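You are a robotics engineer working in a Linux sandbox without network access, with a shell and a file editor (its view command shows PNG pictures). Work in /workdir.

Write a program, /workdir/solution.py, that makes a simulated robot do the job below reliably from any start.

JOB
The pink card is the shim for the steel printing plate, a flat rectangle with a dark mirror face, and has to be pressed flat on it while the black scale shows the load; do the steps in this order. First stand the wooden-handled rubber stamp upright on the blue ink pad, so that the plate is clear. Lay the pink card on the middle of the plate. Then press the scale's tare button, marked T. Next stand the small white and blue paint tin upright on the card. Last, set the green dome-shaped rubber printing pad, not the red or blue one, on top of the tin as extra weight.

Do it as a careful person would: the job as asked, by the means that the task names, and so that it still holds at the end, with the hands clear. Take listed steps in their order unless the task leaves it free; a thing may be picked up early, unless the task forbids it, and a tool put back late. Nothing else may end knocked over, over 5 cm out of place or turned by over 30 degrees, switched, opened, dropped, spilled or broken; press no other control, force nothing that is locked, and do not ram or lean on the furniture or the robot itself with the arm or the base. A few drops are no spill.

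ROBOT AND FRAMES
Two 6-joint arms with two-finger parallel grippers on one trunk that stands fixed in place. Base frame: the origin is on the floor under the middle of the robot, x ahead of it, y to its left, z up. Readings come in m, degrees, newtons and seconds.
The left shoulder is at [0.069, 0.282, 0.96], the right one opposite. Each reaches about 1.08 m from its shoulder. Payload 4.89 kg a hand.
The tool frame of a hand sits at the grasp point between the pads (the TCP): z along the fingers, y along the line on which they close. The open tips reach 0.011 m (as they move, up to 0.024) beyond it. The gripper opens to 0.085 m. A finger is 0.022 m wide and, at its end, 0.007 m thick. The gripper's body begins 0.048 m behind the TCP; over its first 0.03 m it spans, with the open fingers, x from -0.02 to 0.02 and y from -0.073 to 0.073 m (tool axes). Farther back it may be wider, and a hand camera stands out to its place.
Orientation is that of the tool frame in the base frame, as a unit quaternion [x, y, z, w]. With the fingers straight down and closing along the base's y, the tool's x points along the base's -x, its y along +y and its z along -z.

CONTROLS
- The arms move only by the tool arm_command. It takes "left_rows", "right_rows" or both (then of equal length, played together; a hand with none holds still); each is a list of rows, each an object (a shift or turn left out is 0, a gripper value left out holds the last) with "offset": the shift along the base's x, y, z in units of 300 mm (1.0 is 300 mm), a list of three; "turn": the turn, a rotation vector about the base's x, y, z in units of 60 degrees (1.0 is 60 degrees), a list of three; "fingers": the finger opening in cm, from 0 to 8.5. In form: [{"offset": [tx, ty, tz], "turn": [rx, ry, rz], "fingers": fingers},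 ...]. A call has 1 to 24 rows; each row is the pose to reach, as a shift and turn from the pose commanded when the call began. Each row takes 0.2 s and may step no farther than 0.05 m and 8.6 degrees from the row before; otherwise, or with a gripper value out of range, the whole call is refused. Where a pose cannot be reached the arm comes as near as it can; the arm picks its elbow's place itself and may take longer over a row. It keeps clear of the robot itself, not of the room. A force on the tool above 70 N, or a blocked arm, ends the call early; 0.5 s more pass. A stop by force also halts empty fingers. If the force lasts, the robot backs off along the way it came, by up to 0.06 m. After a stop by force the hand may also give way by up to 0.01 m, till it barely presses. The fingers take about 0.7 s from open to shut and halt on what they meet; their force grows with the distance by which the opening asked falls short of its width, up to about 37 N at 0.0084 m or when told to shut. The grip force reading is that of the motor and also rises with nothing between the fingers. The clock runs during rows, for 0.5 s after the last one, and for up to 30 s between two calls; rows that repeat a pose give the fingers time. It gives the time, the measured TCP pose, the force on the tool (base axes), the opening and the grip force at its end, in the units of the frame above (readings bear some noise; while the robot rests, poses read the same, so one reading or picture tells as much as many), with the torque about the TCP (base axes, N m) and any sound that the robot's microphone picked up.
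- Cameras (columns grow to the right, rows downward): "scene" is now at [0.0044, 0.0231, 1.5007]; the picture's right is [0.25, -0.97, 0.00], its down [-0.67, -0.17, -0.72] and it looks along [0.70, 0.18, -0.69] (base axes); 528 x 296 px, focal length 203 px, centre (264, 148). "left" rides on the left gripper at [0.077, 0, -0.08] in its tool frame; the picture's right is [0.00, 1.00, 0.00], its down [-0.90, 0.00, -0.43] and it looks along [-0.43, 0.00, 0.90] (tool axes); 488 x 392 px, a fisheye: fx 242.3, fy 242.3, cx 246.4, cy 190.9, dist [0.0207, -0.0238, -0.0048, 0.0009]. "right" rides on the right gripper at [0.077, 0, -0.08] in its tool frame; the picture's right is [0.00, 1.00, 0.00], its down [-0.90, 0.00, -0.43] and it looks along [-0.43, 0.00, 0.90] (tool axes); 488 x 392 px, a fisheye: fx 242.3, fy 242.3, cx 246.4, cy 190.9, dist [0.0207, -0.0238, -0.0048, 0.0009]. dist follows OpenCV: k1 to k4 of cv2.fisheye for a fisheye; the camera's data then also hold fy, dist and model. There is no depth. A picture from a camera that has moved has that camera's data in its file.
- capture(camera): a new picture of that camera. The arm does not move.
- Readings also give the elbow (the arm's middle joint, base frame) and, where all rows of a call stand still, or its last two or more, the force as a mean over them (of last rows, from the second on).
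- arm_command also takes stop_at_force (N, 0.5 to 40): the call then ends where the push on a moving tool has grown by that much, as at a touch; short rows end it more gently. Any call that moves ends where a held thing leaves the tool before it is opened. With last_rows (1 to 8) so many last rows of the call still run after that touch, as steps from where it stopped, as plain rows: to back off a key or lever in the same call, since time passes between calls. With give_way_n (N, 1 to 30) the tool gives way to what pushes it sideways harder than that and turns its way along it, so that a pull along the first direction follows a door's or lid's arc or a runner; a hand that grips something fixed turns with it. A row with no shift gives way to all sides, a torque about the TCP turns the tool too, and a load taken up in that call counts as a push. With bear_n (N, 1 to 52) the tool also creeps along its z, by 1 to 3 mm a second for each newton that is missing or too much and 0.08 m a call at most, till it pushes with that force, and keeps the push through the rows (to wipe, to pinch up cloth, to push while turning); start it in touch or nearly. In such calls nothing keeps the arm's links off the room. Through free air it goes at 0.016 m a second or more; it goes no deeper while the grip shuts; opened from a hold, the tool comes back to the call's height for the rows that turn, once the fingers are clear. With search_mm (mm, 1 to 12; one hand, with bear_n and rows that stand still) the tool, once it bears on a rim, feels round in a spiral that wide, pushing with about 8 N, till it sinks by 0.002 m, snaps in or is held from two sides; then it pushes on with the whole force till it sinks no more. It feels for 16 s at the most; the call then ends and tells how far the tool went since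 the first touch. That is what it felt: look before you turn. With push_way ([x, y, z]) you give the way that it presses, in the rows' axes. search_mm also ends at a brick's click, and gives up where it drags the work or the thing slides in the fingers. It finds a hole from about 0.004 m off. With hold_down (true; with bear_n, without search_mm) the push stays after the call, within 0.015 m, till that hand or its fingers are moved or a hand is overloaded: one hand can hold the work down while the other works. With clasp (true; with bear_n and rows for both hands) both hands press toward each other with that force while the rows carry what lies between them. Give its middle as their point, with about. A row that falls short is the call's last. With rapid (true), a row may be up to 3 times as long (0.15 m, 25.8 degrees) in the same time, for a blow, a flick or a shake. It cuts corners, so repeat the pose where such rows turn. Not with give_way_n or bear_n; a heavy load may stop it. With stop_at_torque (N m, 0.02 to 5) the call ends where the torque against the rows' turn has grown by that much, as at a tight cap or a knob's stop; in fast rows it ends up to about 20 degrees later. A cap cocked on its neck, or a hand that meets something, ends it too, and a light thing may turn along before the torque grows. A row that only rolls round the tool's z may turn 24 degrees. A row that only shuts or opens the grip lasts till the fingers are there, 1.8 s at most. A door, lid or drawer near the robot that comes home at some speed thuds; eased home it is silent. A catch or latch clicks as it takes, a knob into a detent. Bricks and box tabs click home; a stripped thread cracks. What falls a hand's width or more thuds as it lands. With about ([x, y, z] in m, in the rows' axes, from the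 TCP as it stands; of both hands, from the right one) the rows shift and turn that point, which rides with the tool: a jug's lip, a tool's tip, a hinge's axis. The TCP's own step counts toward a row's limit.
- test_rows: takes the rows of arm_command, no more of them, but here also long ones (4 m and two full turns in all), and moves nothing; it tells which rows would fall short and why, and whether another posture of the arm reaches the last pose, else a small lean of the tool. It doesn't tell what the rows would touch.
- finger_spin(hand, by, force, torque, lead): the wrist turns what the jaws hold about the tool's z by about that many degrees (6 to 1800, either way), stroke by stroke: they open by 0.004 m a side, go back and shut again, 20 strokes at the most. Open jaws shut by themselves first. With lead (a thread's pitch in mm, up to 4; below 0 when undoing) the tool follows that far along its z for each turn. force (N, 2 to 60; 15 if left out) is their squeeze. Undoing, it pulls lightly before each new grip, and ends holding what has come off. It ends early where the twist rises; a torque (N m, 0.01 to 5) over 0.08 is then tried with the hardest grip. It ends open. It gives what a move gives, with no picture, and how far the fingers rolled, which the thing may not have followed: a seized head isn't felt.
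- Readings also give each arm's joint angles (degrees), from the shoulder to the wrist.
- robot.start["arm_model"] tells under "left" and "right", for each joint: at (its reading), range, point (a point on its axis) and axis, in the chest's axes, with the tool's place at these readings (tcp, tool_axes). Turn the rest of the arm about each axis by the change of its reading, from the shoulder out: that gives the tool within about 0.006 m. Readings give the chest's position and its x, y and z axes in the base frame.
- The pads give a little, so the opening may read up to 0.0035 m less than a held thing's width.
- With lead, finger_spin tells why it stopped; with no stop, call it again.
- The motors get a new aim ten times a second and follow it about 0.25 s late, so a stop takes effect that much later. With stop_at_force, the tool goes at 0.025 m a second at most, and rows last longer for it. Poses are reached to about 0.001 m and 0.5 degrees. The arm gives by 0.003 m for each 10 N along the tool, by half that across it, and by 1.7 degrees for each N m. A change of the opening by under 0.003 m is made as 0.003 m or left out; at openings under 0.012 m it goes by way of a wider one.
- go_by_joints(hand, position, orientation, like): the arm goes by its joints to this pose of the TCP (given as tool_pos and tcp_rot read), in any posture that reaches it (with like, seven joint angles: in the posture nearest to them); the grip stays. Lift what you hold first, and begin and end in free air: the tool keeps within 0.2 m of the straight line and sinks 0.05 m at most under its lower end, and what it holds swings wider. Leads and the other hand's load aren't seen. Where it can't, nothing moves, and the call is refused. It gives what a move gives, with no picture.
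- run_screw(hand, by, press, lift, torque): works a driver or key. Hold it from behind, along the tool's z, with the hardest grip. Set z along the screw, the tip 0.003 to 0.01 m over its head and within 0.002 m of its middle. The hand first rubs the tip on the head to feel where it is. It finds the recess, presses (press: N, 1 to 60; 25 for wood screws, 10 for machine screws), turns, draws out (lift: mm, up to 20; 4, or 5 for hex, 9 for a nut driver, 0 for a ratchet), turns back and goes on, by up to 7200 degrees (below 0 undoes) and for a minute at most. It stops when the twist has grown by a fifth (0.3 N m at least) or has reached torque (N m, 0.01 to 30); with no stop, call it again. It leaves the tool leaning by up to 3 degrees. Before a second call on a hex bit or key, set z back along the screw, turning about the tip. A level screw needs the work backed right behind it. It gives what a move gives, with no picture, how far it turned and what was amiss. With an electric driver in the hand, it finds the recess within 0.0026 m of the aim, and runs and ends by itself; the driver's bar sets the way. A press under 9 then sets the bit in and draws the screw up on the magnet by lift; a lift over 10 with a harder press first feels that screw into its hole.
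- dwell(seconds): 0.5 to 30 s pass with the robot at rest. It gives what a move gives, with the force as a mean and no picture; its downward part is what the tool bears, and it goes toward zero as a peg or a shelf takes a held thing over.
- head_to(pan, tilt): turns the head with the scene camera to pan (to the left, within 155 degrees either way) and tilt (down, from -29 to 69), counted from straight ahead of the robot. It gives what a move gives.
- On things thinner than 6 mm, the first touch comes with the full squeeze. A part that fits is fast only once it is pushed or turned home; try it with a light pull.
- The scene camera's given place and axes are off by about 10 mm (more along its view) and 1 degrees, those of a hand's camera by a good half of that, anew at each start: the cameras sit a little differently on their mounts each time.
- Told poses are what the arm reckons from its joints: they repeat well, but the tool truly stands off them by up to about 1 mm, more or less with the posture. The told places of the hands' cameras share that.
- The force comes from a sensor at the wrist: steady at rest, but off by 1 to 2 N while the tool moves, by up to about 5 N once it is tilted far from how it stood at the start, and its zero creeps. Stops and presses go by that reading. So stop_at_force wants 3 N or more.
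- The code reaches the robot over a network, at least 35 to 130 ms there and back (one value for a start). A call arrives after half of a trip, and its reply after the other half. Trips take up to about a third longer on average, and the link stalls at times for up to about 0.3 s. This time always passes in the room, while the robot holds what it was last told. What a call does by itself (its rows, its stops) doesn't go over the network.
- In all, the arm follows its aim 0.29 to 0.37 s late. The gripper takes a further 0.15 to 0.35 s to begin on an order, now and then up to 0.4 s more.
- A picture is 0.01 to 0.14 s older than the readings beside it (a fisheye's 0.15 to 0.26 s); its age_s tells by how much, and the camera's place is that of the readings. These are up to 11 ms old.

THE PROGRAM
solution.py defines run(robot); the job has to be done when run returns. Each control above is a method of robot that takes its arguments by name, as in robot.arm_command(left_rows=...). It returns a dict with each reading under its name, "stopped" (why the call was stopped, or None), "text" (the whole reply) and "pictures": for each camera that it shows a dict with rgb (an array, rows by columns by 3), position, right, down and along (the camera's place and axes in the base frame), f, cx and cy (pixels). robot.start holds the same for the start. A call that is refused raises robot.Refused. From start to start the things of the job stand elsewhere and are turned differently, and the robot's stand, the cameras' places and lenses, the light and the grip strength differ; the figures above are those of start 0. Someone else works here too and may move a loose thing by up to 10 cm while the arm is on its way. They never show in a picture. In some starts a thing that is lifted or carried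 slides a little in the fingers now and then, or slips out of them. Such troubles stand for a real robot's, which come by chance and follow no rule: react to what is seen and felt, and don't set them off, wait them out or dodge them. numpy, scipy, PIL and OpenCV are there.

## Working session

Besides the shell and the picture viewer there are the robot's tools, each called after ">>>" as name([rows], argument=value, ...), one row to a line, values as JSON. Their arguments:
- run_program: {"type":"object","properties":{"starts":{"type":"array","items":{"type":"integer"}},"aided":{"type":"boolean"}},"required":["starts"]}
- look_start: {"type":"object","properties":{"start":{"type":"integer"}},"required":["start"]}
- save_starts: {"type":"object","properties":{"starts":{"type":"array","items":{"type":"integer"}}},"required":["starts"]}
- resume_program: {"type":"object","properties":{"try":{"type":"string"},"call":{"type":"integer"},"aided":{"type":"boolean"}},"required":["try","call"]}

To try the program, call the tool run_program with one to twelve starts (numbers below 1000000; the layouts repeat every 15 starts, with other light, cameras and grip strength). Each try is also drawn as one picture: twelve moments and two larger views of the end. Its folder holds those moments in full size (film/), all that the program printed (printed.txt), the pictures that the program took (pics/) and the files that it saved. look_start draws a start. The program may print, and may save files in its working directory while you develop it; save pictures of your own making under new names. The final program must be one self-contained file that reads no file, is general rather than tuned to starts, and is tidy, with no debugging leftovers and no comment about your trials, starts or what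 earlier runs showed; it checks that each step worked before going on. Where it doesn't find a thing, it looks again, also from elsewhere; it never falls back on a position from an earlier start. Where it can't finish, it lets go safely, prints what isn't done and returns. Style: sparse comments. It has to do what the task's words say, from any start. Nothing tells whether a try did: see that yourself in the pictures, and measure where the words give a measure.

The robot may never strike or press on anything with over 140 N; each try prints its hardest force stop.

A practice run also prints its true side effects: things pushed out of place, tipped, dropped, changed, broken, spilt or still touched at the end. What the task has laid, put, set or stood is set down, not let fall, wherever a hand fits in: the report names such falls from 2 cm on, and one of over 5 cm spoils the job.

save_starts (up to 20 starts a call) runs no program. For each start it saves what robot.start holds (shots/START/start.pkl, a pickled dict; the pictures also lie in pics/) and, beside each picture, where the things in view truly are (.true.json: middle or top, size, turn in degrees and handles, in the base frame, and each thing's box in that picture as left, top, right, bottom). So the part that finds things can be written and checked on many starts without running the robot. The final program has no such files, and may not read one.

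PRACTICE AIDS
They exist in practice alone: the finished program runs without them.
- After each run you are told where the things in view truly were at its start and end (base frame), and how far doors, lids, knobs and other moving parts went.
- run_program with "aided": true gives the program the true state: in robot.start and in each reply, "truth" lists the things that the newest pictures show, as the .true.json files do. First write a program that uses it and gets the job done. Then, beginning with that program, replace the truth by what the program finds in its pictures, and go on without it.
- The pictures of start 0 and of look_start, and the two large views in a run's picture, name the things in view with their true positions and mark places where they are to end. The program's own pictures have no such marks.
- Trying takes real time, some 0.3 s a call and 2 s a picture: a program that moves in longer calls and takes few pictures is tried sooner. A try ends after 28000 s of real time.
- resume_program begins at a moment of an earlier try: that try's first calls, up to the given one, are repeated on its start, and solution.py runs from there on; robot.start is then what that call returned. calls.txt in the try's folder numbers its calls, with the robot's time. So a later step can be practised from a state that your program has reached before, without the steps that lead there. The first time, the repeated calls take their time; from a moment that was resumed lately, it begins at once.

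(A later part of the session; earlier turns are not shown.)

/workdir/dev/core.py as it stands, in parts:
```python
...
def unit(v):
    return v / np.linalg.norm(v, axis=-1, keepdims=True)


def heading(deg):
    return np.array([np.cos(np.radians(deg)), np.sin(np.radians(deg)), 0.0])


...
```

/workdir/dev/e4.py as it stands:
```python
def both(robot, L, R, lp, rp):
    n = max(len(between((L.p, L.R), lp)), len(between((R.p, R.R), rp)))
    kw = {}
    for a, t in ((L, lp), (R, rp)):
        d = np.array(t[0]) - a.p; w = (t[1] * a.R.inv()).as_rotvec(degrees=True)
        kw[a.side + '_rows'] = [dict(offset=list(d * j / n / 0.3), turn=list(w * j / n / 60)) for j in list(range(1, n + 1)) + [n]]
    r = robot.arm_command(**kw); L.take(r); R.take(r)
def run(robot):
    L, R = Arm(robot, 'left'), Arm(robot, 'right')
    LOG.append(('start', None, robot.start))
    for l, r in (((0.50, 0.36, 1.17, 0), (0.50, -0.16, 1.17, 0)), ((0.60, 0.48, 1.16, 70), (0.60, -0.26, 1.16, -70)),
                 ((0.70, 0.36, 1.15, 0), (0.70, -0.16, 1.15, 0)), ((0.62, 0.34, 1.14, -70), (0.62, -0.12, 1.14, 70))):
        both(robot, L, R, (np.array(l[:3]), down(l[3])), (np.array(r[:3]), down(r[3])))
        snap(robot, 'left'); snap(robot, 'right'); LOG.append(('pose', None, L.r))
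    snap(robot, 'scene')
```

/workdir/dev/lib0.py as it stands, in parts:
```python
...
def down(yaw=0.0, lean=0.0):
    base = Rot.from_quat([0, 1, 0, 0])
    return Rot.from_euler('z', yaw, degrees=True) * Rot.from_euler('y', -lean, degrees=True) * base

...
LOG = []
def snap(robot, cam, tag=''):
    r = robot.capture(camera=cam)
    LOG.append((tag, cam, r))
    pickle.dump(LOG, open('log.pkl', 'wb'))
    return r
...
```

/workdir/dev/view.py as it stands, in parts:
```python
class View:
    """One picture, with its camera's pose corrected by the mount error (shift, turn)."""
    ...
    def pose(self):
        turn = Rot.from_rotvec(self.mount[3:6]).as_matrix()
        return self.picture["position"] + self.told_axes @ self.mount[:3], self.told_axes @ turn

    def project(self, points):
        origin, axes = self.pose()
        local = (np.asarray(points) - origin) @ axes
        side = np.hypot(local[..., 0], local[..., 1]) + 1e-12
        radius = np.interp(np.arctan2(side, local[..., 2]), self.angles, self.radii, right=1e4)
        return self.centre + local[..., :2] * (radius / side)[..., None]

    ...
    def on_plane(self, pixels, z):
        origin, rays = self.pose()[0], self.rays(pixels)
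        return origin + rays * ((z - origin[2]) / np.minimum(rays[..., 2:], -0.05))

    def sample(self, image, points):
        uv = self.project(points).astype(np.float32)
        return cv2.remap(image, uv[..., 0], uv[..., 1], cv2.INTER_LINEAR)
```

```bash
cd /workdir; cat > dev/survey.py <<'E'


def grid(low, high, z, cell):
    x, y = np.meshgrid(np.arange(low[0], high[0], cell), np.arange(low[1], high[1], cell), indexing="ij")
    return np.dstack([x, y, np.full_like(x, z)])


def disc(radius):
    return cv2.getStructuringElement(cv2.MORPH_ELLIPSE, (2 * radius + 1, 2 * radius + 1))


def grain(view, points):
    """The fine texture seen at `points`, and where it is bright enough to be the bench top."""
    grey = view.rgb.astype(np.float32).mean(2)
    seen = view.sample(np.log(grey + 8), points)
    bright = cv2.erode((seen > np.log(0.3 * np.percentile(grey, 75) + 8)).astype(np.uint8), disc(1))
    fine = cv2.GaussianBlur(seen, (0, 0), 0.8) - cv2.GaussianBlur(seen, (0, 0), 3.0)
    return np.clip(fine, -0.05, 0.05), bright


def peak_offset(before, top, after):
    return (after - before) / (2 * (2 * top - after - before) + 1e-9)


def texture_matches(views, z, search, cell=0.0015, half=16):
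    """Pixels that show the same spot of the bench, for each pair of views."""
    middle = np.mean([v.pose()[0] for v in views], 0)
    points = grid(middle - 0.4, middle + 0.45, z, cell)
    grains, span, found = [grain(v, points) for v in views], half + search, []
    for i, j in zip(*np.triu_indices(len(views), 1)):
        usable = cv2.erode(grains[i][1] & grains[j][1], np.ones((2 * half + 1,) * 2))
        pairs = []
        for r in range(span, points.shape[0] - span, 24):
            for c in range(span, points.shape[1] - span, 24):
                if not usable[r, c]:
                    continue
                score = cv2.matchTemplate(grains[j][0][r - span:r + span + 1, c - span:c + span + 1],
                                          grains[i][0][r - half:r + half + 1, c - half:c + half + 1],
                                          cv2.TM_CCOEFF_NORMED)
                _, best, _, (v, u) = cv2.minMaxLoc(score)
                if best > 0.45 and 0 < min(u, v) and max(u, v) < 2 * search:
                    shift = [u + peak_offset(*score[u - 1:u + 2, v]) - search,
                             v + peak_offset(*score[u, v - 1:v + 2]) - search, 0]
                    pairs.append((points[r, c], points[r, c] + np.multiply(shift, cell)))
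        if pairs:
            pairs = np.array(pairs)
            found.append((views[i], views[j], views[i].project(pairs[:, 0]), views[j].project(pairs[:, 1])))
    return found


def calibrate(views, z):
    """Solves the views' shared mount error, in place; tells whether the views now agree."""
    mount = views[0].mount
    for search in (14, 4):
        matches = texture_matches(views, z, search)
        if sum(len(m[2]) for m in matches) < 60:
            return False

        def misfit(x):
            mount[:] = x
            gaps = [(a.on_plane(p, z) - b.on_plane(q, z))[:, :2].ravel() for a, b, p, q in matches]
            return np.concatenate([*gaps, 0.05 * x]) / 0.0005

        left = misfit(least_squares(misfit, mount.copy(), loss="cauchy", x_scale=0.001).x)
    return np.median(np.abs(left)) < 2.0


def bare_bench(views, points):
    """For each view, where it sees the bare bench: there its texture agrees with another view's."""
    def mean(image):
        return cv2.GaussianBlur(image, (0, 0), 4.0)

    grains = [grain(v, points) for v in views]
    power = [np.sqrt(mean(g * g) + 1e-6) for g, _ in grains]
    bare = np.zeros((len(views), *points.shape[:2]), np.uint8)
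    for i, j in zip(*np.triu_indices(len(views), 1)):
        alike = (mean(grains[i][0] * grains[j][0]) / power[i] / power[j] > 0.6) & grains[i][1] & grains[j][1]
        alike = cv2.morphologyEx(alike, cv2.MORPH_OPEN, disc(5))
        bare[i] |= alike
        bare[j] |= alike
    return [cv2.morphologyEx(b, cv2.MORPH_CLOSE, disc(4)) for b in bare]


def carve(views, low, high, z, cell=0.008, fine=0.002):
    """Upper bound on the height of whatever stands at each cell: sight lines to bare bench are free."""
    bare = bare_bench(views, grid(low, high, z, fine))
    cells = grid(low, high, z, cell)
    heights = np.full(cells.shape[:2], 0.3)
    for height in np.arange(0.29, -0.005, -0.01):
        for view, mask in zip(views, bare):
            eye = view.pose()[0]
            if eye[2] - z > height + 0.03:
                beyond = eye[:2] + (cells[..., :2] - eye[:2]) * (eye[2] - z) / (eye[2] - z - height)
                at = ((beyond - low) / fine).astype(np.float32)
                heights[cv2.remap(mask, at[..., 1], at[..., 0], cv2.INTER_NEAREST) > 0] = height
    return cells, np.maximum(heights, 0.0), np.any(bare, 0)
E
cat > dev/t_map.py <<'E'
import sys,glob,pickle,time,os
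exec(open('dev/core.py').read()+open('dev/view.py').read()+open('dev/survey.py').read())
ims=[]
for s in sys.argv[1:]:
    d='runs/005_start'+s
    log=pickle.load(open(d+'/log.pkl','rb')); V=[]
    for side in('left','right'):
        mount=np.zeros(6); views=[View(r['pictures'][side],mount) for t,c,r in log if c==side]
        print(calibrate(views,0.91)); V+=views+[View(log[0][2]['pictures'][side],mount)]
    t0=time.time(); low,high=np.array([0.2,-0.8]),np.array([1.1,0.9])
    cells,H,b=carve(V,low,high,0.91); print(time.time()-t0)
    im=cv2.applyColorMap((H/0.3*255).astype(np.uint8),cv2.COLORMAP_TURBO); im=cv2.resize(im,None,fx=4,fy=4,interpolation=cv2.INTER_NEAREST)
    for t,c,r in log:
        for th in r['truth']:
            if 'size' in th and 'centre' in th:
                p=((np.array(th['centre'][:2])-low)/0.002+2).astype(int); cv2.circle(im,(int(p[1]),int(p[0])),int(th['size'][0]/0.004),(255,255,255),1)
    ims.append(im[::-1,::-1])
cv2.imwrite('v/a.png',np.vstack([np.hstack(ims[i:i+2]) for i in range(0,len(ims),2)]))
E
python3 dev/t_map.py 15 23 18 27
```

```text
True
True
1.8161566257476807
True
True
2.4791910648345947
True
True
2.0403895378112793
True
True
1.9132494926452637
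```

View /workdir/v/a.png

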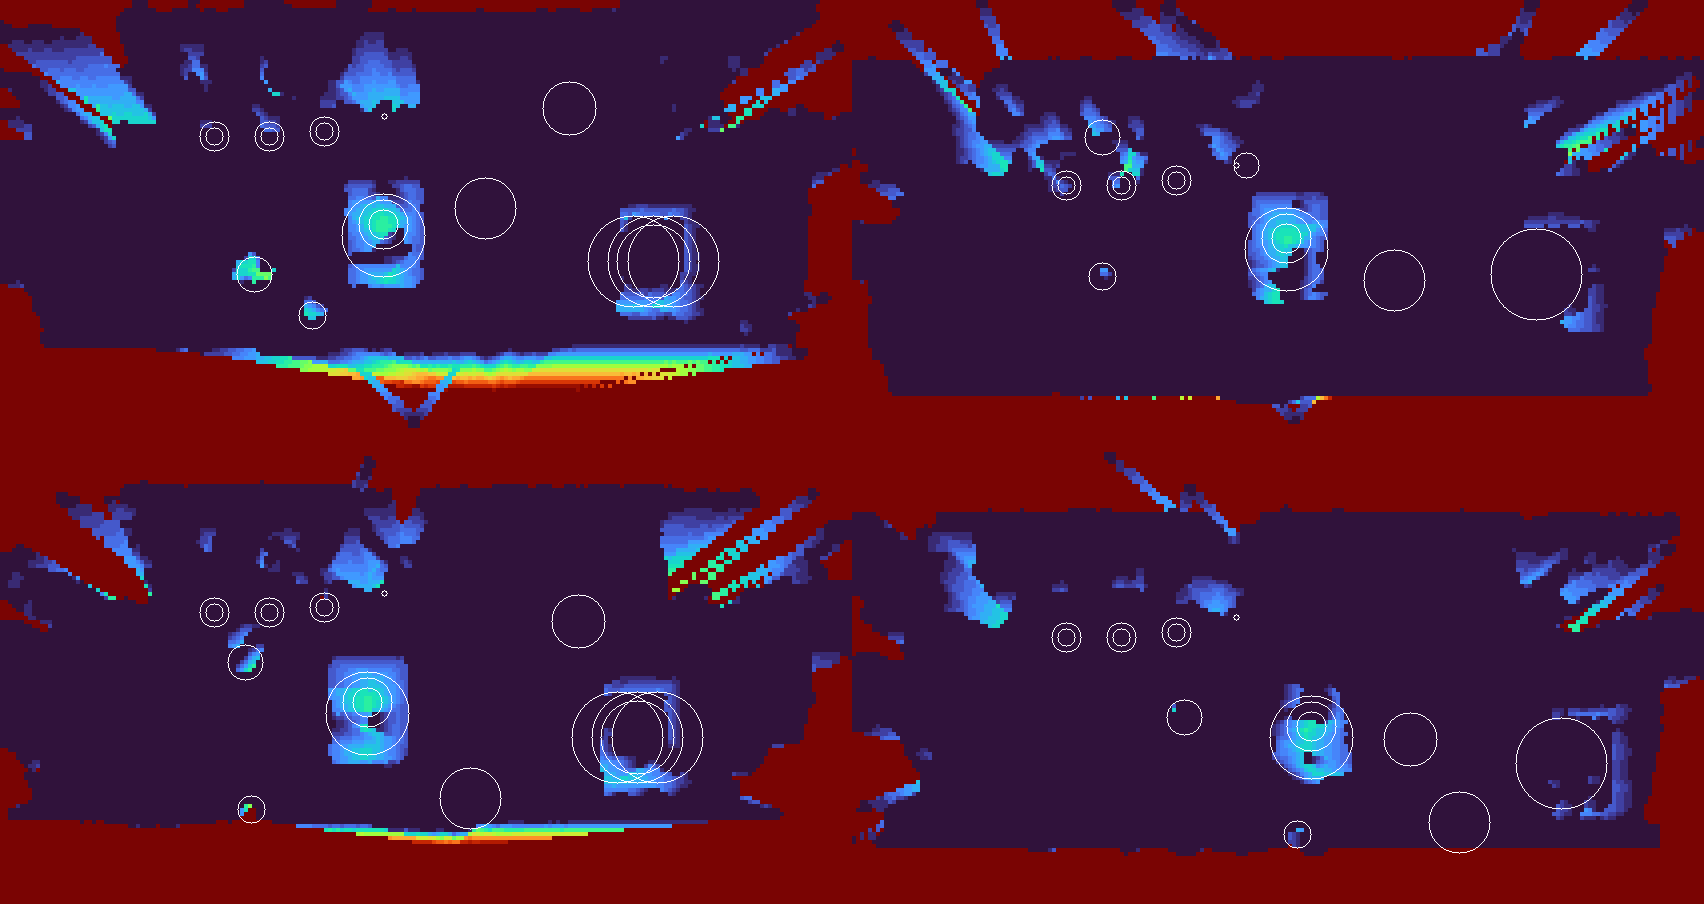

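```bash
cd /workdir; python3 - <<'E'
s=open('dev/survey.py').read()
a=s.index('def bare_bench'); b=s.index('def carve')
s=s[:a]+'''def plain(view, points):
    """Where the view shows an even grey: no outline, colour or shadowy hole."""
    logs = np.log(cv2.GaussianBlur(view.rgb.astype(np.float32), (0, 0), 1.0) + 8)
    outline = cv2.morphologyEx(logs, cv2.MORPH_GRADIENT, disc(1)).max(2) > 0.22
    tint = logs - logs.mean(2, keepdims=True)
    bright = logs.mean(2) > np.percentile(logs.mean(2), 75) - 0.9
    coloured = np.abs(tint - np.median(tint[bright], 0)).max(2) > 0.09
    return view.sample((bright & ~outline & ~coloured).astype(np.float32), points) > 0.9


def bare_bench(views, points):
    """For each view, where it sees the bare bench: there its texture agrees with two other views'."""
    def mean(image):
        return cv2.GaussianBlur(image, (0, 0), 4.0)

    plains = [plain(v, points) for v in views]
    grains = [grain(v, points)[0] * p for v, p in zip(views, plains)]
    power = [np.sqrt(mean(g * g) + 1e-5) for g in grains]
    votes = np.zeros((len(views), *points.shape[:2]), np.uint8)
    for i, j in zip(*np.triu_indices(len(views), 1)):
        alike = (mean(grains[i] * grains[j]) / power[i] / power[j] > 0.6) & plains[i] & plains[j]
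        alike = cv2.morphologyEx(alike.astype(np.uint8), cv2.MORPH_OPEN, disc(5))
        votes[i] += alike
        votes[j] += alike
    return [cv2.morphologyEx((v > 0).astype(np.uint8), cv2.MORPH_CLOSE, disc(2)) for v in votes]


'''+s[b:]
open('dev/survey.py','w').write(s)
E
python3 dev/t_map.py 15 23 18 27 >/dev/null
```

```text
(no output)
```

View /workdir/v/a.png

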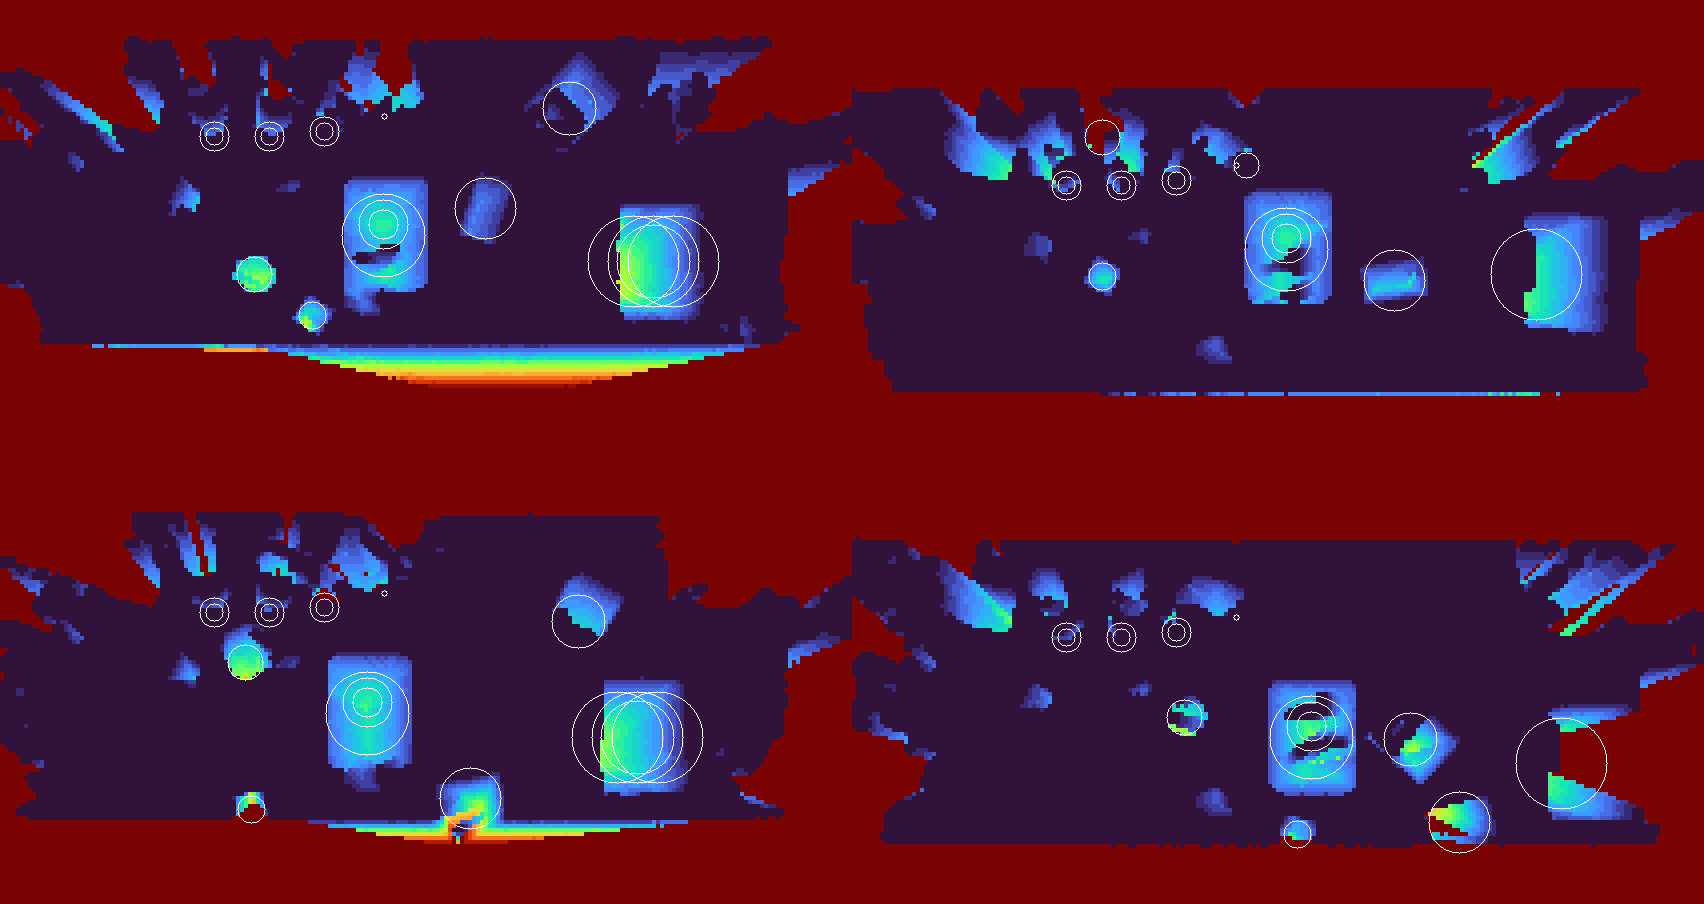

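```bash
cd /workdir; python3 - <<'E'
s=open('dev/e4.py').read()
a=s.index('    for l, r in')
s=s[:a]+'''    for l, r in (((0.60, 0.46, 1.17, 65), (0.60, -0.24, 1.17, -60)), ((0.62, 0.32, 1.17, -70), (0.62, -0.10, 1.17, 70))):
        for k in (0, 1):
            both(robot, L, R, *[(np.array(t[:3]) + k * 0.045 * heading(t[3] - 90 * np.sign(t[3])), down(t[3])) for t in (l, r)])
            snap(robot, 'left'); snap(robot, 'right'); LOG.append(('pose', None, L.r))
'''
open('dev/e4.py','w').write(s)
E
cat dev/lib0.py dev/core.py dev/e4.py > solution.py
```

```text
(no output)
```

>>> run_program(starts=[30,38,35,42], aided=true)

```text
start 30: the program ran to its end; ended at 10 s after 12 calls; force stops 0; side effects: none; picture: runs/006_start30/film.png
truly, at the start (base frame, m): rubber stamp middle [0.65, 0.133, 0.977], turned 90.0 degrees; stamp pad top [0.908, -0.267, 0.924], turned 42.0 degrees; delivery card middle [0.683, -0.071, 0.911], turned 162.0 degrees; steel printing plate middle [0.65, 0.133, 0.933], turned 90.0 degrees; ink scale tare button middle [0.542, 0.078, 0.929], slid to -0.0 (shut 0.0, open 0.002); small enamel tin middle [0.55, 0.39, 0.946], turned 72.0 degrees; spare printing pad middle [0.47, 0.274, 0.938], turned -123.0 degrees; ink scale middle [0.628, 0.133, 0.919], turned -90.0 degrees; red ink cap middle [0.828, 0.36, 1.033], turned -82.0 degrees; thinner cap middle [0.838, 0.25, 1.033], turned -96.0 degrees; blue ink cap middle [0.828, 0.47, 1.033], turned -90.0 degrees
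truly, at the end (base frame, m): rubber stamp middle [0.65, 0.133, 0.977], turned 90.0 degrees; stamp pad top [0.908, -0.267, 0.924], turned 42.0 degrees; delivery card middle [0.683, -0.071, 0.911], turned 162.0 degrees; steel printing plate middle [0.65, 0.133, 0.933], turned 90.0 degrees; ink scale tare button middle [0.542, 0.078, 0.929], slid to -0.0 (shut 0.0, open 0.002); small enamel tin middle [0.55, 0.39, 0.946], turned 72.0 degrees; spare printing pad middle [0.47, 0.274, 0.938], turned -123.0 degrees; red ink cap middle [0.828, 0.36, 1.033], turned -82.0 degrees; thinner cap middle [0.838, 0.25, 1.033], turned -96.0 degrees; blue ink cap middle [0.828, 0.47, 1.033], turned -90.0 degrees; red ink bottle middle [0.828, 0.36, 0.974], turned -82.0 degrees; thinner bottle middle [0.838, 0.25, 0.974], turned -96.0 degrees; blue ink bottle middle [0.828, 0.47, 0.974], turned -90.0 degrees; ink scale middle [0.628, 0.133, 0.919], turned -90.0 degrees; stirring stick middle [0.868, 0.13, 0.988], turned 90.0 degrees; printed green-grip toothbrush middle [0.578, -0.367, 0.923], turned 178.0 degrees
truly, parts that move: ink scale tare button slides from 0 (shut) to 2 (open) mm: -0 at the start, -0 to -0 on the way, -0 at the end

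start 38: the program ran to its end; ended at 11 s after 12 calls; force stops 0; side effects: none; picture: runs/006_start38/film.png
truly, at the start (base frame, m): rubber stamp middle [0.623, 0.03, 0.977], turned 90.0 degrees; stamp pad top [0.799, -0.409, 0.924], turned 17.0 degrees; delivery card middle [0.538, -0.185, 0.911], turned 98.0 degrees; steel printing plate middle [0.623, 0.03, 0.933], turned 90.0 degrees; ink scale tare button middle [0.515, -0.025, 0.929], slid to -0.0 (shut 0.0, open 0.002); small enamel tin middle [0.825, 0.398, 0.946], turned 99.0 degrees; spare printing pad middle [0.546, 0.399, 0.938], turned -25.0 degrees; thinner cap middle [0.738, 0.25, 1.033], turned -96.0 degrees; red ink cap middle [0.728, 0.36, 1.033], turned -82.0 degrees; ink scale middle [0.601, 0.03, 0.919], turned -90.0 degrees; thinner bottle middle [0.738, 0.25, 0.974], turned -96.0 degrees; stirring stick middle [0.768, 0.13, 0.988], turned 90.0 degrees; red ink bottle middle [0.728, 0.36, 0.974], turned -82.0 degrees; blue ink cap middle [0.728, 0.47, 1.033], turned -90.0 degrees; printed green-grip toothbrush middle [0.551, -0.47, 0.923], turned 178.0 degrees; solvent spray trigger middle [0.758, -0.493, 1.135], turned to -0.0 degrees (shut 0.0, open 20.0)
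truly, at the end (base frame, m): rubber stamp middle [0.623, 0.03, 0.977], turned 90.0 degrees; stamp pad top [0.799, -0.409, 0.924], turned 17.0 degrees; delivery card middle [0.538, -0.185, 0.911], turned 98.0 degrees; steel printing plate middle [0.623, 0.03, 0.933], turned 90.0 degrees; ink scale tare button middle [0.515, -0.025, 0.929], slid to -0.0 (shut 0.0, open 0.002); small enamel tin middle [0.825, 0.398, 0.946], turned 99.0 degrees; spare printing pad middle [0.546, 0.399, 0.938], turned -25.0 degrees; red ink cap middle [0.728, 0.36, 1.033], turned -82.0 degrees; thinner cap middle [0.738, 0.25, 1.033], turned -96.0 degrees; blue ink cap middle [0.728, 0.47, 1.033], turned -90.0 degrees; red ink bottle middle [0.728, 0.36, 0.974], turned -82.0 degrees; thinner bottle middle [0.738, 0.25, 0.974], turned -96.0 degrees; blue ink bottle middle [0.728, 0.47, 0.974], turned -90.0 degrees; stirring stick middle [0.768, 0.13, 0.988], turned 90.0 degrees; ink scale middle [0.601, 0.03, 0.919], turned -90.0 degrees; stick pot middle [0.768, 0.11, 0.947], turned 90.0 degrees
truly, parts that move: ink scale tare button slides from 0 (shut) to 2 (open) mm: -0 at the start, -0 to -0 on the way, -0 at the end; solvent spray trigger turns from 0 (shut) to 20 (open) degrees: -0 at the start, -0 to -0 on the way, -0 at the end

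start 35: the program ran to its end; ended at 11 s after 12 calls; force stops 0; side effects: none; picture: runs/006_start35/film.png
truly, at the start (base frame, m): rubber stamp middle [0.6, 0.104, 0.977], turned 90.0 degrees; stamp pad top [0.874, -0.074, 0.924], turned -151.0 degrees; delivery card middle [0.467, -0.105, 0.911], turned 129.0 degrees; steel printing plate middle [0.6, 0.104, 0.933], turned 90.0 degrees; ink scale tare button middle [0.492, 0.049, 0.929], slid to -0.0 (shut 0.0, open 0.002); small enamel tin middle [0.642, 0.465, 0.946], turned -128.0 degrees; spare printing pad middle [0.52, 0.512, 0.938], turned -47.0 degrees; ink scale middle [0.578, 0.104, 0.919], turned -90.0 degrees; red ink cap middle [0.778, 0.31, 1.033], turned -82.0 degrees; blue ink cap middle [0.778, 0.42, 1.033], turned -90.0 degrees; thinner cap middle [0.788, 0.2, 1.033], turned -96.0 degrees; red ink bottle middle [0.778, 0.31, 0.974], turned -82.0 degrees; blue ink bottle middle [0.778, 0.42, 0.974], turned -90.0 degrees
truly, at the end (base frame, m): rubber stamp middle [0.6, 0.104, 0.977], turned 90.0 degrees; stamp pad top [0.874, -0.074, 0.924], turned -151.0 degrees; delivery card middle [0.467, -0.105, 0.911], turned 129.0 degrees; steel printing plate middle [0.6, 0.104, 0.933], turned 90.0 degrees; ink scale tare button middle [0.492, 0.049, 0.929], slid to -0.0 (shut 0.0, open 0.002); small enamel tin middle [0.642, 0.465, 0.946], turned -128.0 degrees; spare printing pad middle [0.52, 0.512, 0.938], turned -47.0 degrees; red ink cap middle [0.778, 0.31, 1.033], turned -82.0 degrees; blue ink cap middle [0.778, 0.42, 1.033], turned -90.0 degrees; thinner cap middle [0.788, 0.2, 1.033], turned -96.0 degrees; red ink bottle middle [0.778, 0.31, 0.974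], turned -82.0 degrees; blue ink bottle middle [0.778, 0.42, 0.974], turned -90.0 degrees; thinner bottle middle [0.788, 0.2, 0.974], turned -96.0 degrees; stirring stick middle [0.818, 0.08, 0.988], turned 90.0 degrees; stick pot middle [0.818, 0.06, 0.947], turned 90.0 degrees; ink pad middle [0.891, -0.106, 0.918], turned -151.0 degrees
truly, parts that move: ink scale tare button slides from 0 (shut) to 2 (open) mm: -0 at the start, -0 to -0 on the way, -0 at the end

start 42: the program ran to its end; ended at 10 s after 12 calls; force stops 0; side effects: none; picture: runs/006_start42/film.png
truly, at the start (base frame, m): rubber stamp middle [0.55, -0.019, 0.977], turned 90.0 degrees; stamp pad top [0.5, -0.245, 0.924], turned -41.0 degrees; delivery card middle [0.359, -0.316, 0.911], turned -75.0 degrees; steel printing plate middle [0.55, -0.019, 0.933], turned 90.0 degrees; ink scale tare button middle [0.442, -0.074, 0.929], slid to -0.0 (shut 0.0, open 0.002); small enamel tin middle [0.57, 0.234, 0.946], turned -148.0 degrees; spare printing pad middle [0.334, 0.009, 0.938], turned 83.0 degrees; thinner cap middle [0.738, 0.25, 1.033], turned -96.0 degrees; ink pad middle [0.524, -0.218, 0.918], turned -41.0 degrees; stirring stick middle [0.768, 0.13, 0.988], turned 90.0 degrees; thinner bottle middle [0.738, 0.25, 0.974], turned -96.0 degrees; red ink cap middle [0.728, 0.36, 1.033], turned -82.0 degrees; ink scale middle [0.528, -0.019, 0.919], turned -90.0 degrees; stick pot middle [0.768, 0.11, 0.947], turned 90.0 degrees; red ink bottle middle [0.728, 0.36, 0.974], turned -82.0 degrees; blue ink cap middle [0.728, 0.47, 1.033], turned -90.0 degrees
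truly, at the end (base frame, m): rubber stamp middle [0.55, -0.019, 0.977], turned 90.0 degrees; stamp pad top [0.5, -0.245, 0.924], turned -41.0 degrees; delivery card middle [0.359, -0.316, 0.911], turned -75.0 degrees; steel printing plate middle [0.55, -0.019, 0.933], turned 90.0 degrees; ink scale tare button middle [0.442, -0.074, 0.929], slid to -0.0 (shut 0.0, open 0.002); small enamel tin middle [0.57, 0.234, 0.946], turned -148.0 degrees; spare printing pad middle [0.334, 0.009, 0.938], turned 83.0 degrees; red ink cap middle [0.728, 0.36, 1.033], turned -82.0 degrees; thinner cap middle [0.738, 0.25, 1.033], turned -96.0 degrees; blue ink cap middle [0.728, 0.47, 1.033], turned -90.0 degrees; red ink bottle middle [0.728, 0.36, 0.974], turned -82.0 degrees; thinner bottle middle [0.738, 0.25, 0.974], turned -96.0 degrees; blue ink bottle middle [0.728, 0.47, 0.974], turned -90.0 degrees; stirring stick middle [0.768, 0.13, 0.988], turned 90.0 degrees; ink scale middle [0.528, -0.019, 0.919], turned -90.0 degrees; ink pad middle [0.524, -0.218, 0.918], turned -41.0 degrees
truly, parts that move: ink scale tare button slides from 0 (shut) to 2 (open) mm: -0 at the start, -0 to -0 on the way, -0 at the end
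```

```bash
cd /workdir; python3 - <<'E'
s=open('dev/survey.py').read()
a=s.index('def plain')
s=s[:a]+'''def stereo(first, second, step=0.004):
    """Points seen in two views taken a short way apart."""
    if (second.pose()[0] - first.pose()[0]) @ first.told_axes[:, 0] < 0:
        first, second = second, first
    eye, base = first.pose()[0], second.pose()[0] - first.pose()[0]
    across = unit(base)
    ahead = unit(first.told_axes[:, 2] - across * (first.told_axes[:, 2] @ across))
    roll, swing = np.meshgrid(np.arange(-0.8, 0.8, step), np.arange(-1.45, 1.0, step), indexing="ij")
    outward = np.cos(roll)[..., None] * ahead + np.sin(roll)[..., None] * np.cross(ahead, across)
    rays = np.cos(swing)[..., None] * outward + np.sin(swing)[..., None] * across
    pair = [v.sample(cv2.GaussianBlur(v.rgb, (0, 0), 0.7), v.pose()[0] + rays) for v in (first, second)]
    matcher = cv2.StereoSGBM_create(0, 96, 5, P1=400, P2=2400, disp12MaxDiff=1, preFilterCap=31,
                                    uniquenessRatio=15, speckleWindowSize=150, speckleRange=1,
                                    mode=cv2.STEREO_SGBM_MODE_HH)
    shift = matcher.compute(*pair).astype(np.float32) / 16
    columns, rows = np.meshgrid(*[np.arange(n, dtype=np.float32) for n in shift.shape[::-1]])
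    a = pair[0].astype(np.float32).mean(2)
    b = cv2.remap(pair[1], columns - shift, rows, cv2.INTER_LINEAR).astype(np.float32).mean(2)
    a_rise, b_rise = (cv2.Sobel(g, -1, 1, 0) / 8 for g in (a, b))
    both, a_power, b_power = (cv2.blur(g, (7, 7)) for g in (a_rise * b_rise, a_rise ** 2, b_rise ** 2))
    sure = (shift > 8) & (both > 0.42 * (a_power + b_power)) & (a_power > 1.0)
    sure &= cv2.erode(np.minimum(a, b), disc(2)) > 0.25 * np.percentile(a, 80)
    parallax = shift[sure] * step
    return eye + rays[sure] * (np.linalg.norm(base) * np.cos(swing[sure] - parallax) / np.sin(parallax))[:, None]
'''
open('dev/survey.py','w').write(s)
E
cat > dev/t_map.py <<'E'
import sys,glob,pickle,time,os
exec(open('dev/core.py').read()+open('dev/view.py').read()+open('dev/survey.py').read())
ims=[]
for s in sys.argv[1:]:
    d=glob.glob('runs/*_start'+s)[-1]
    log=pickle.load(open(d+'/log.pkl','rb')); P=[]
    for side in('left','right'):
        mount=np.zeros(6); views=[View(r['pictures'][side],mount) for t,c,r in log if c==side]
        ok=calibrate(views,0.91); t0=time.time()
        P+=[stereo(*views[:2]),stereo(*views[2:])]; print(ok,(mount*1000).round(1),time.time()-t0,len(P[-1]),np.median(P[-1][:,2]))
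    P=np.vstack(P); low,high=np.array([0.2,-0.8]),np.array([1.1,0.9])
    P=P[np.all((P[:,:2]>low)&(P[:,:2]<high-0.01),1)&(P[:,2]>0.9)]
    H=np.full((113,213),-0.05); ij=((P[:,:2]-low)/0.008).astype(int); np.maximum.at(H,(ij[:,0],ij[:,1]),P[:,2]-0.91)
    im=cv2.applyColorMap((np.clip(H/0.3,0,1)*255).astype(np.uint8),cv2.COLORMAP_TURBO); im[H<-0.02]=0; im=cv2.resize(im,None,fx=4,fy=4,interpolation=cv2.INTER_NEAREST)
    for t,c,r in log:
        for th in r['truth']:
            if 'size' in th and 'centre' in th and th['size'][2]>0.05:
                p=((np.array(th['centre'][:2])-low)/0.002).astype(int); cv2.circle(im,(int(p[1]),int(p[0])),int(th['size'][0]/0.004),(255,255,255),1)
    ims.append(im[::-1,::-1])
cv2.imwrite('v/a.png',np.vstack([np.hstack(ims[i:i+2]) for i in range(0,len(ims),2)]))
E
python3 dev/t_map.py 30 38 35 42
```

```text
True [-2.   0.1 -8.4 -3.   6.1  9.2] 1.3823692798614502 85211 0.9103893179926139
True [-3.  -2.  -3.9  6.5 -2.3  1.2] 1.18166184425354 89706 0.9114756393167649
True [  3.8   3.1  -3.9  -2.6  10.8 -10.4] 1.282827615737915 85633 0.9097290331156817
True [ 3.1 -1.  -4.3 -9.1  1.4 -5.1] 0.8284256458282471 89522 0.9102093982463805
True [-0.   6.9 -8.9  5.7 15.   2.3] 0.7315740585327148 90662 0.9114709240804266
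True [ 1.4 -3.3 -0.2 -8.7  5.1 -4.7] 0.5582118034362793 96297 0.9089251079116426
True [ -1.7  -1.6  -5.7   2.7   3.3 -15.4] 0.49663233757019043 95595 0.9111759655226003
True [  1.6  -8.5   2.7  -0.8  -7.5 -14.6] 0.4672660827636719 91067 0.9088570611940178
```

View /workdir/v/a.png

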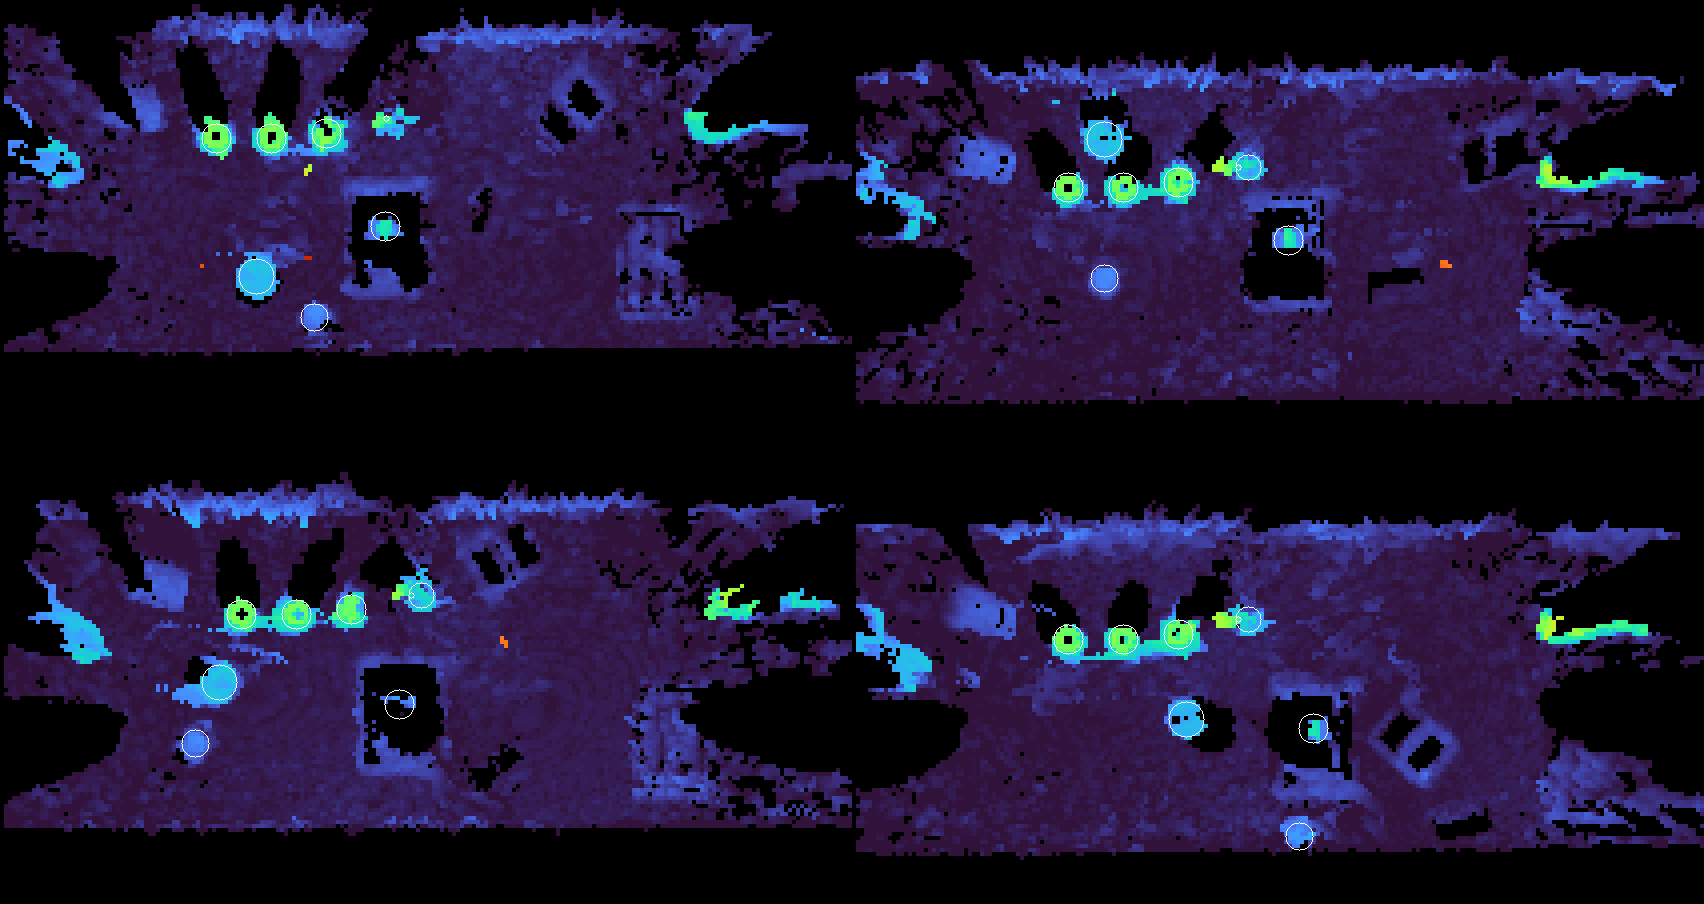

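```bash
cd /workdir
python3 - <<'E'
import cv2,numpy as np
def crop(f,x,y,w=60,s=4):
    im=cv2.imread(f); im=cv2.copyMakeBorder(im,w,w,w,w,0); return cv2.resize(im[y:y+2*w,x:x+2*w],(480,480),interpolation=cv2.INTER_CUBIC)
p='runs/002_start0/pics/'
a=[crop(p+'010_right.png',283,335,35),crop(p+'015_right.png',442,235,35),crop(p+'022_right.png',253,228,55),crop(p+'034_left.png',243,152,55)]
b=[crop(p+'020_right.png',385,88,40),crop(p+'029_left.png',108,88,55),crop(p+'034_left.png',345,215,55),crop(p+'022_right.png',215,90,60)]
cv2.imwrite('v/a.png',np.vstack([np.hstack(a),np.hstack(b)]))
E
cat > dev/t_col.py <<'E'
import sys,glob,pickle,time,os
exec(open('dev/core.py').read()+open('dev/view.py').read())
S={}
for d in sorted(glob.glob('runs/00[56]_*')):
    log=pickle.load(open(d+'/log.pkl','rb'))
    T={t['name']:t for _,_,r in log for t in r['truth']}
    for t,c,r in log:
        if c not in('left','right'): continue
        v=View(r['pictures'][c],np.zeros(6)); f=v.rgb.astype(np.float32); g=f.mean(2)
        ref=np.median(f[g>np.percentile(g,60)],0)
        hsv=cv2.cvtColor(cv2.GaussianBlur(f/ref,(0,0),1),cv2.COLOR_RGB2HSV)
        S.setdefault('ref',[]).append([ref[0]/ref[1],ref[2]/ref[1],ref[1]])
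        pl=np.array(T['steel printing plate']['centre'])
        cd=T['delivery card']
        for n,p in dict(card=np.array(cd['centre'])-0.018*heading(cd['yaw']+90),felt=T['stamp pad']['top'],knob=T['rubber stamp']['handles'][0],dome=T['spare printing pad']['centre'],dot=np.array(T['small enamel tin']['centre'])+[0,0,.035],scale=pl+[-.02,.07,-.005],plate=pl+[-.05,0,.005],disp=pl+[-.108,0,-.005]).items():
            u=v.project(np.array(p)).round().astype(int)
            if 60<u[0]<430 and 30<u[1]<225: S.setdefault(n,[]).append(hsv[u[1],u[0]] if n!='disp' else max(hsv[u[1]-4:u[1]+5,u[0]-4:u[0]+5].reshape(-1,3),key=lambda q:q[2]))
np.set_printoptions(precision=2,suppress=True)
for n,v in S.items(): print(n,len(v),*np.percentile(v,[0,10,50,90,100],axis=0).T)
E
python3 dev/t_col.py
```

```text
ref 112 [0.92 0.95 0.97 1.01 1.05] [0.89 0.92 0.97 1.   1.02] [121.  139.1 161.  184.9 213. ]
dome 28 [89.41 89.74 90.68 91.39 91.85] [0.53 0.54 0.62 0.72 0.74] [0.74 0.9  1.15 1.27 1.33]
dot 40 [218.71 219.29 221.24 222.39 226.54] [0.22 0.39 0.61 0.68 0.73] [0.75 0.85 1.05 1.26 1.3 ]
scale 35 [  6.23  31.12 223.63 242.55 264.45] [0.03 0.05 0.08 0.22 0.41] [0.21 0.25 0.3  0.85 1.49]
plate 32 [ 35.44  59.11 177.84 273.29 331.31] [0.   0.01 0.03 0.17 0.2 ] [0.31 0.33 0.49 1.65 1.79]
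disp 24 [137.6  141.08 147.18 219.68 265.17] [0.01 0.03 0.09 0.09 0.1 ] [1.02 1.06 1.19 1.56 1.65]
card 39 [326.66 328.94 332.18 333.91 336.99] [0.21 0.23 0.26 0.29 0.32] [1.31 1.35 1.42 1.5  1.54]
felt 29 [218.31 219.53 220.01 221.34 221.91] [0.52 0.56 0.61 0.63 0.64] [0.63 0.78 1.   1.1  1.15]
knob 8 [29.75 30.07 31.94 32.95 34.38] [0.15 0.23 0.39 0.46 0.47] [0.74 0.77 1.01 1.24 1.29]
```

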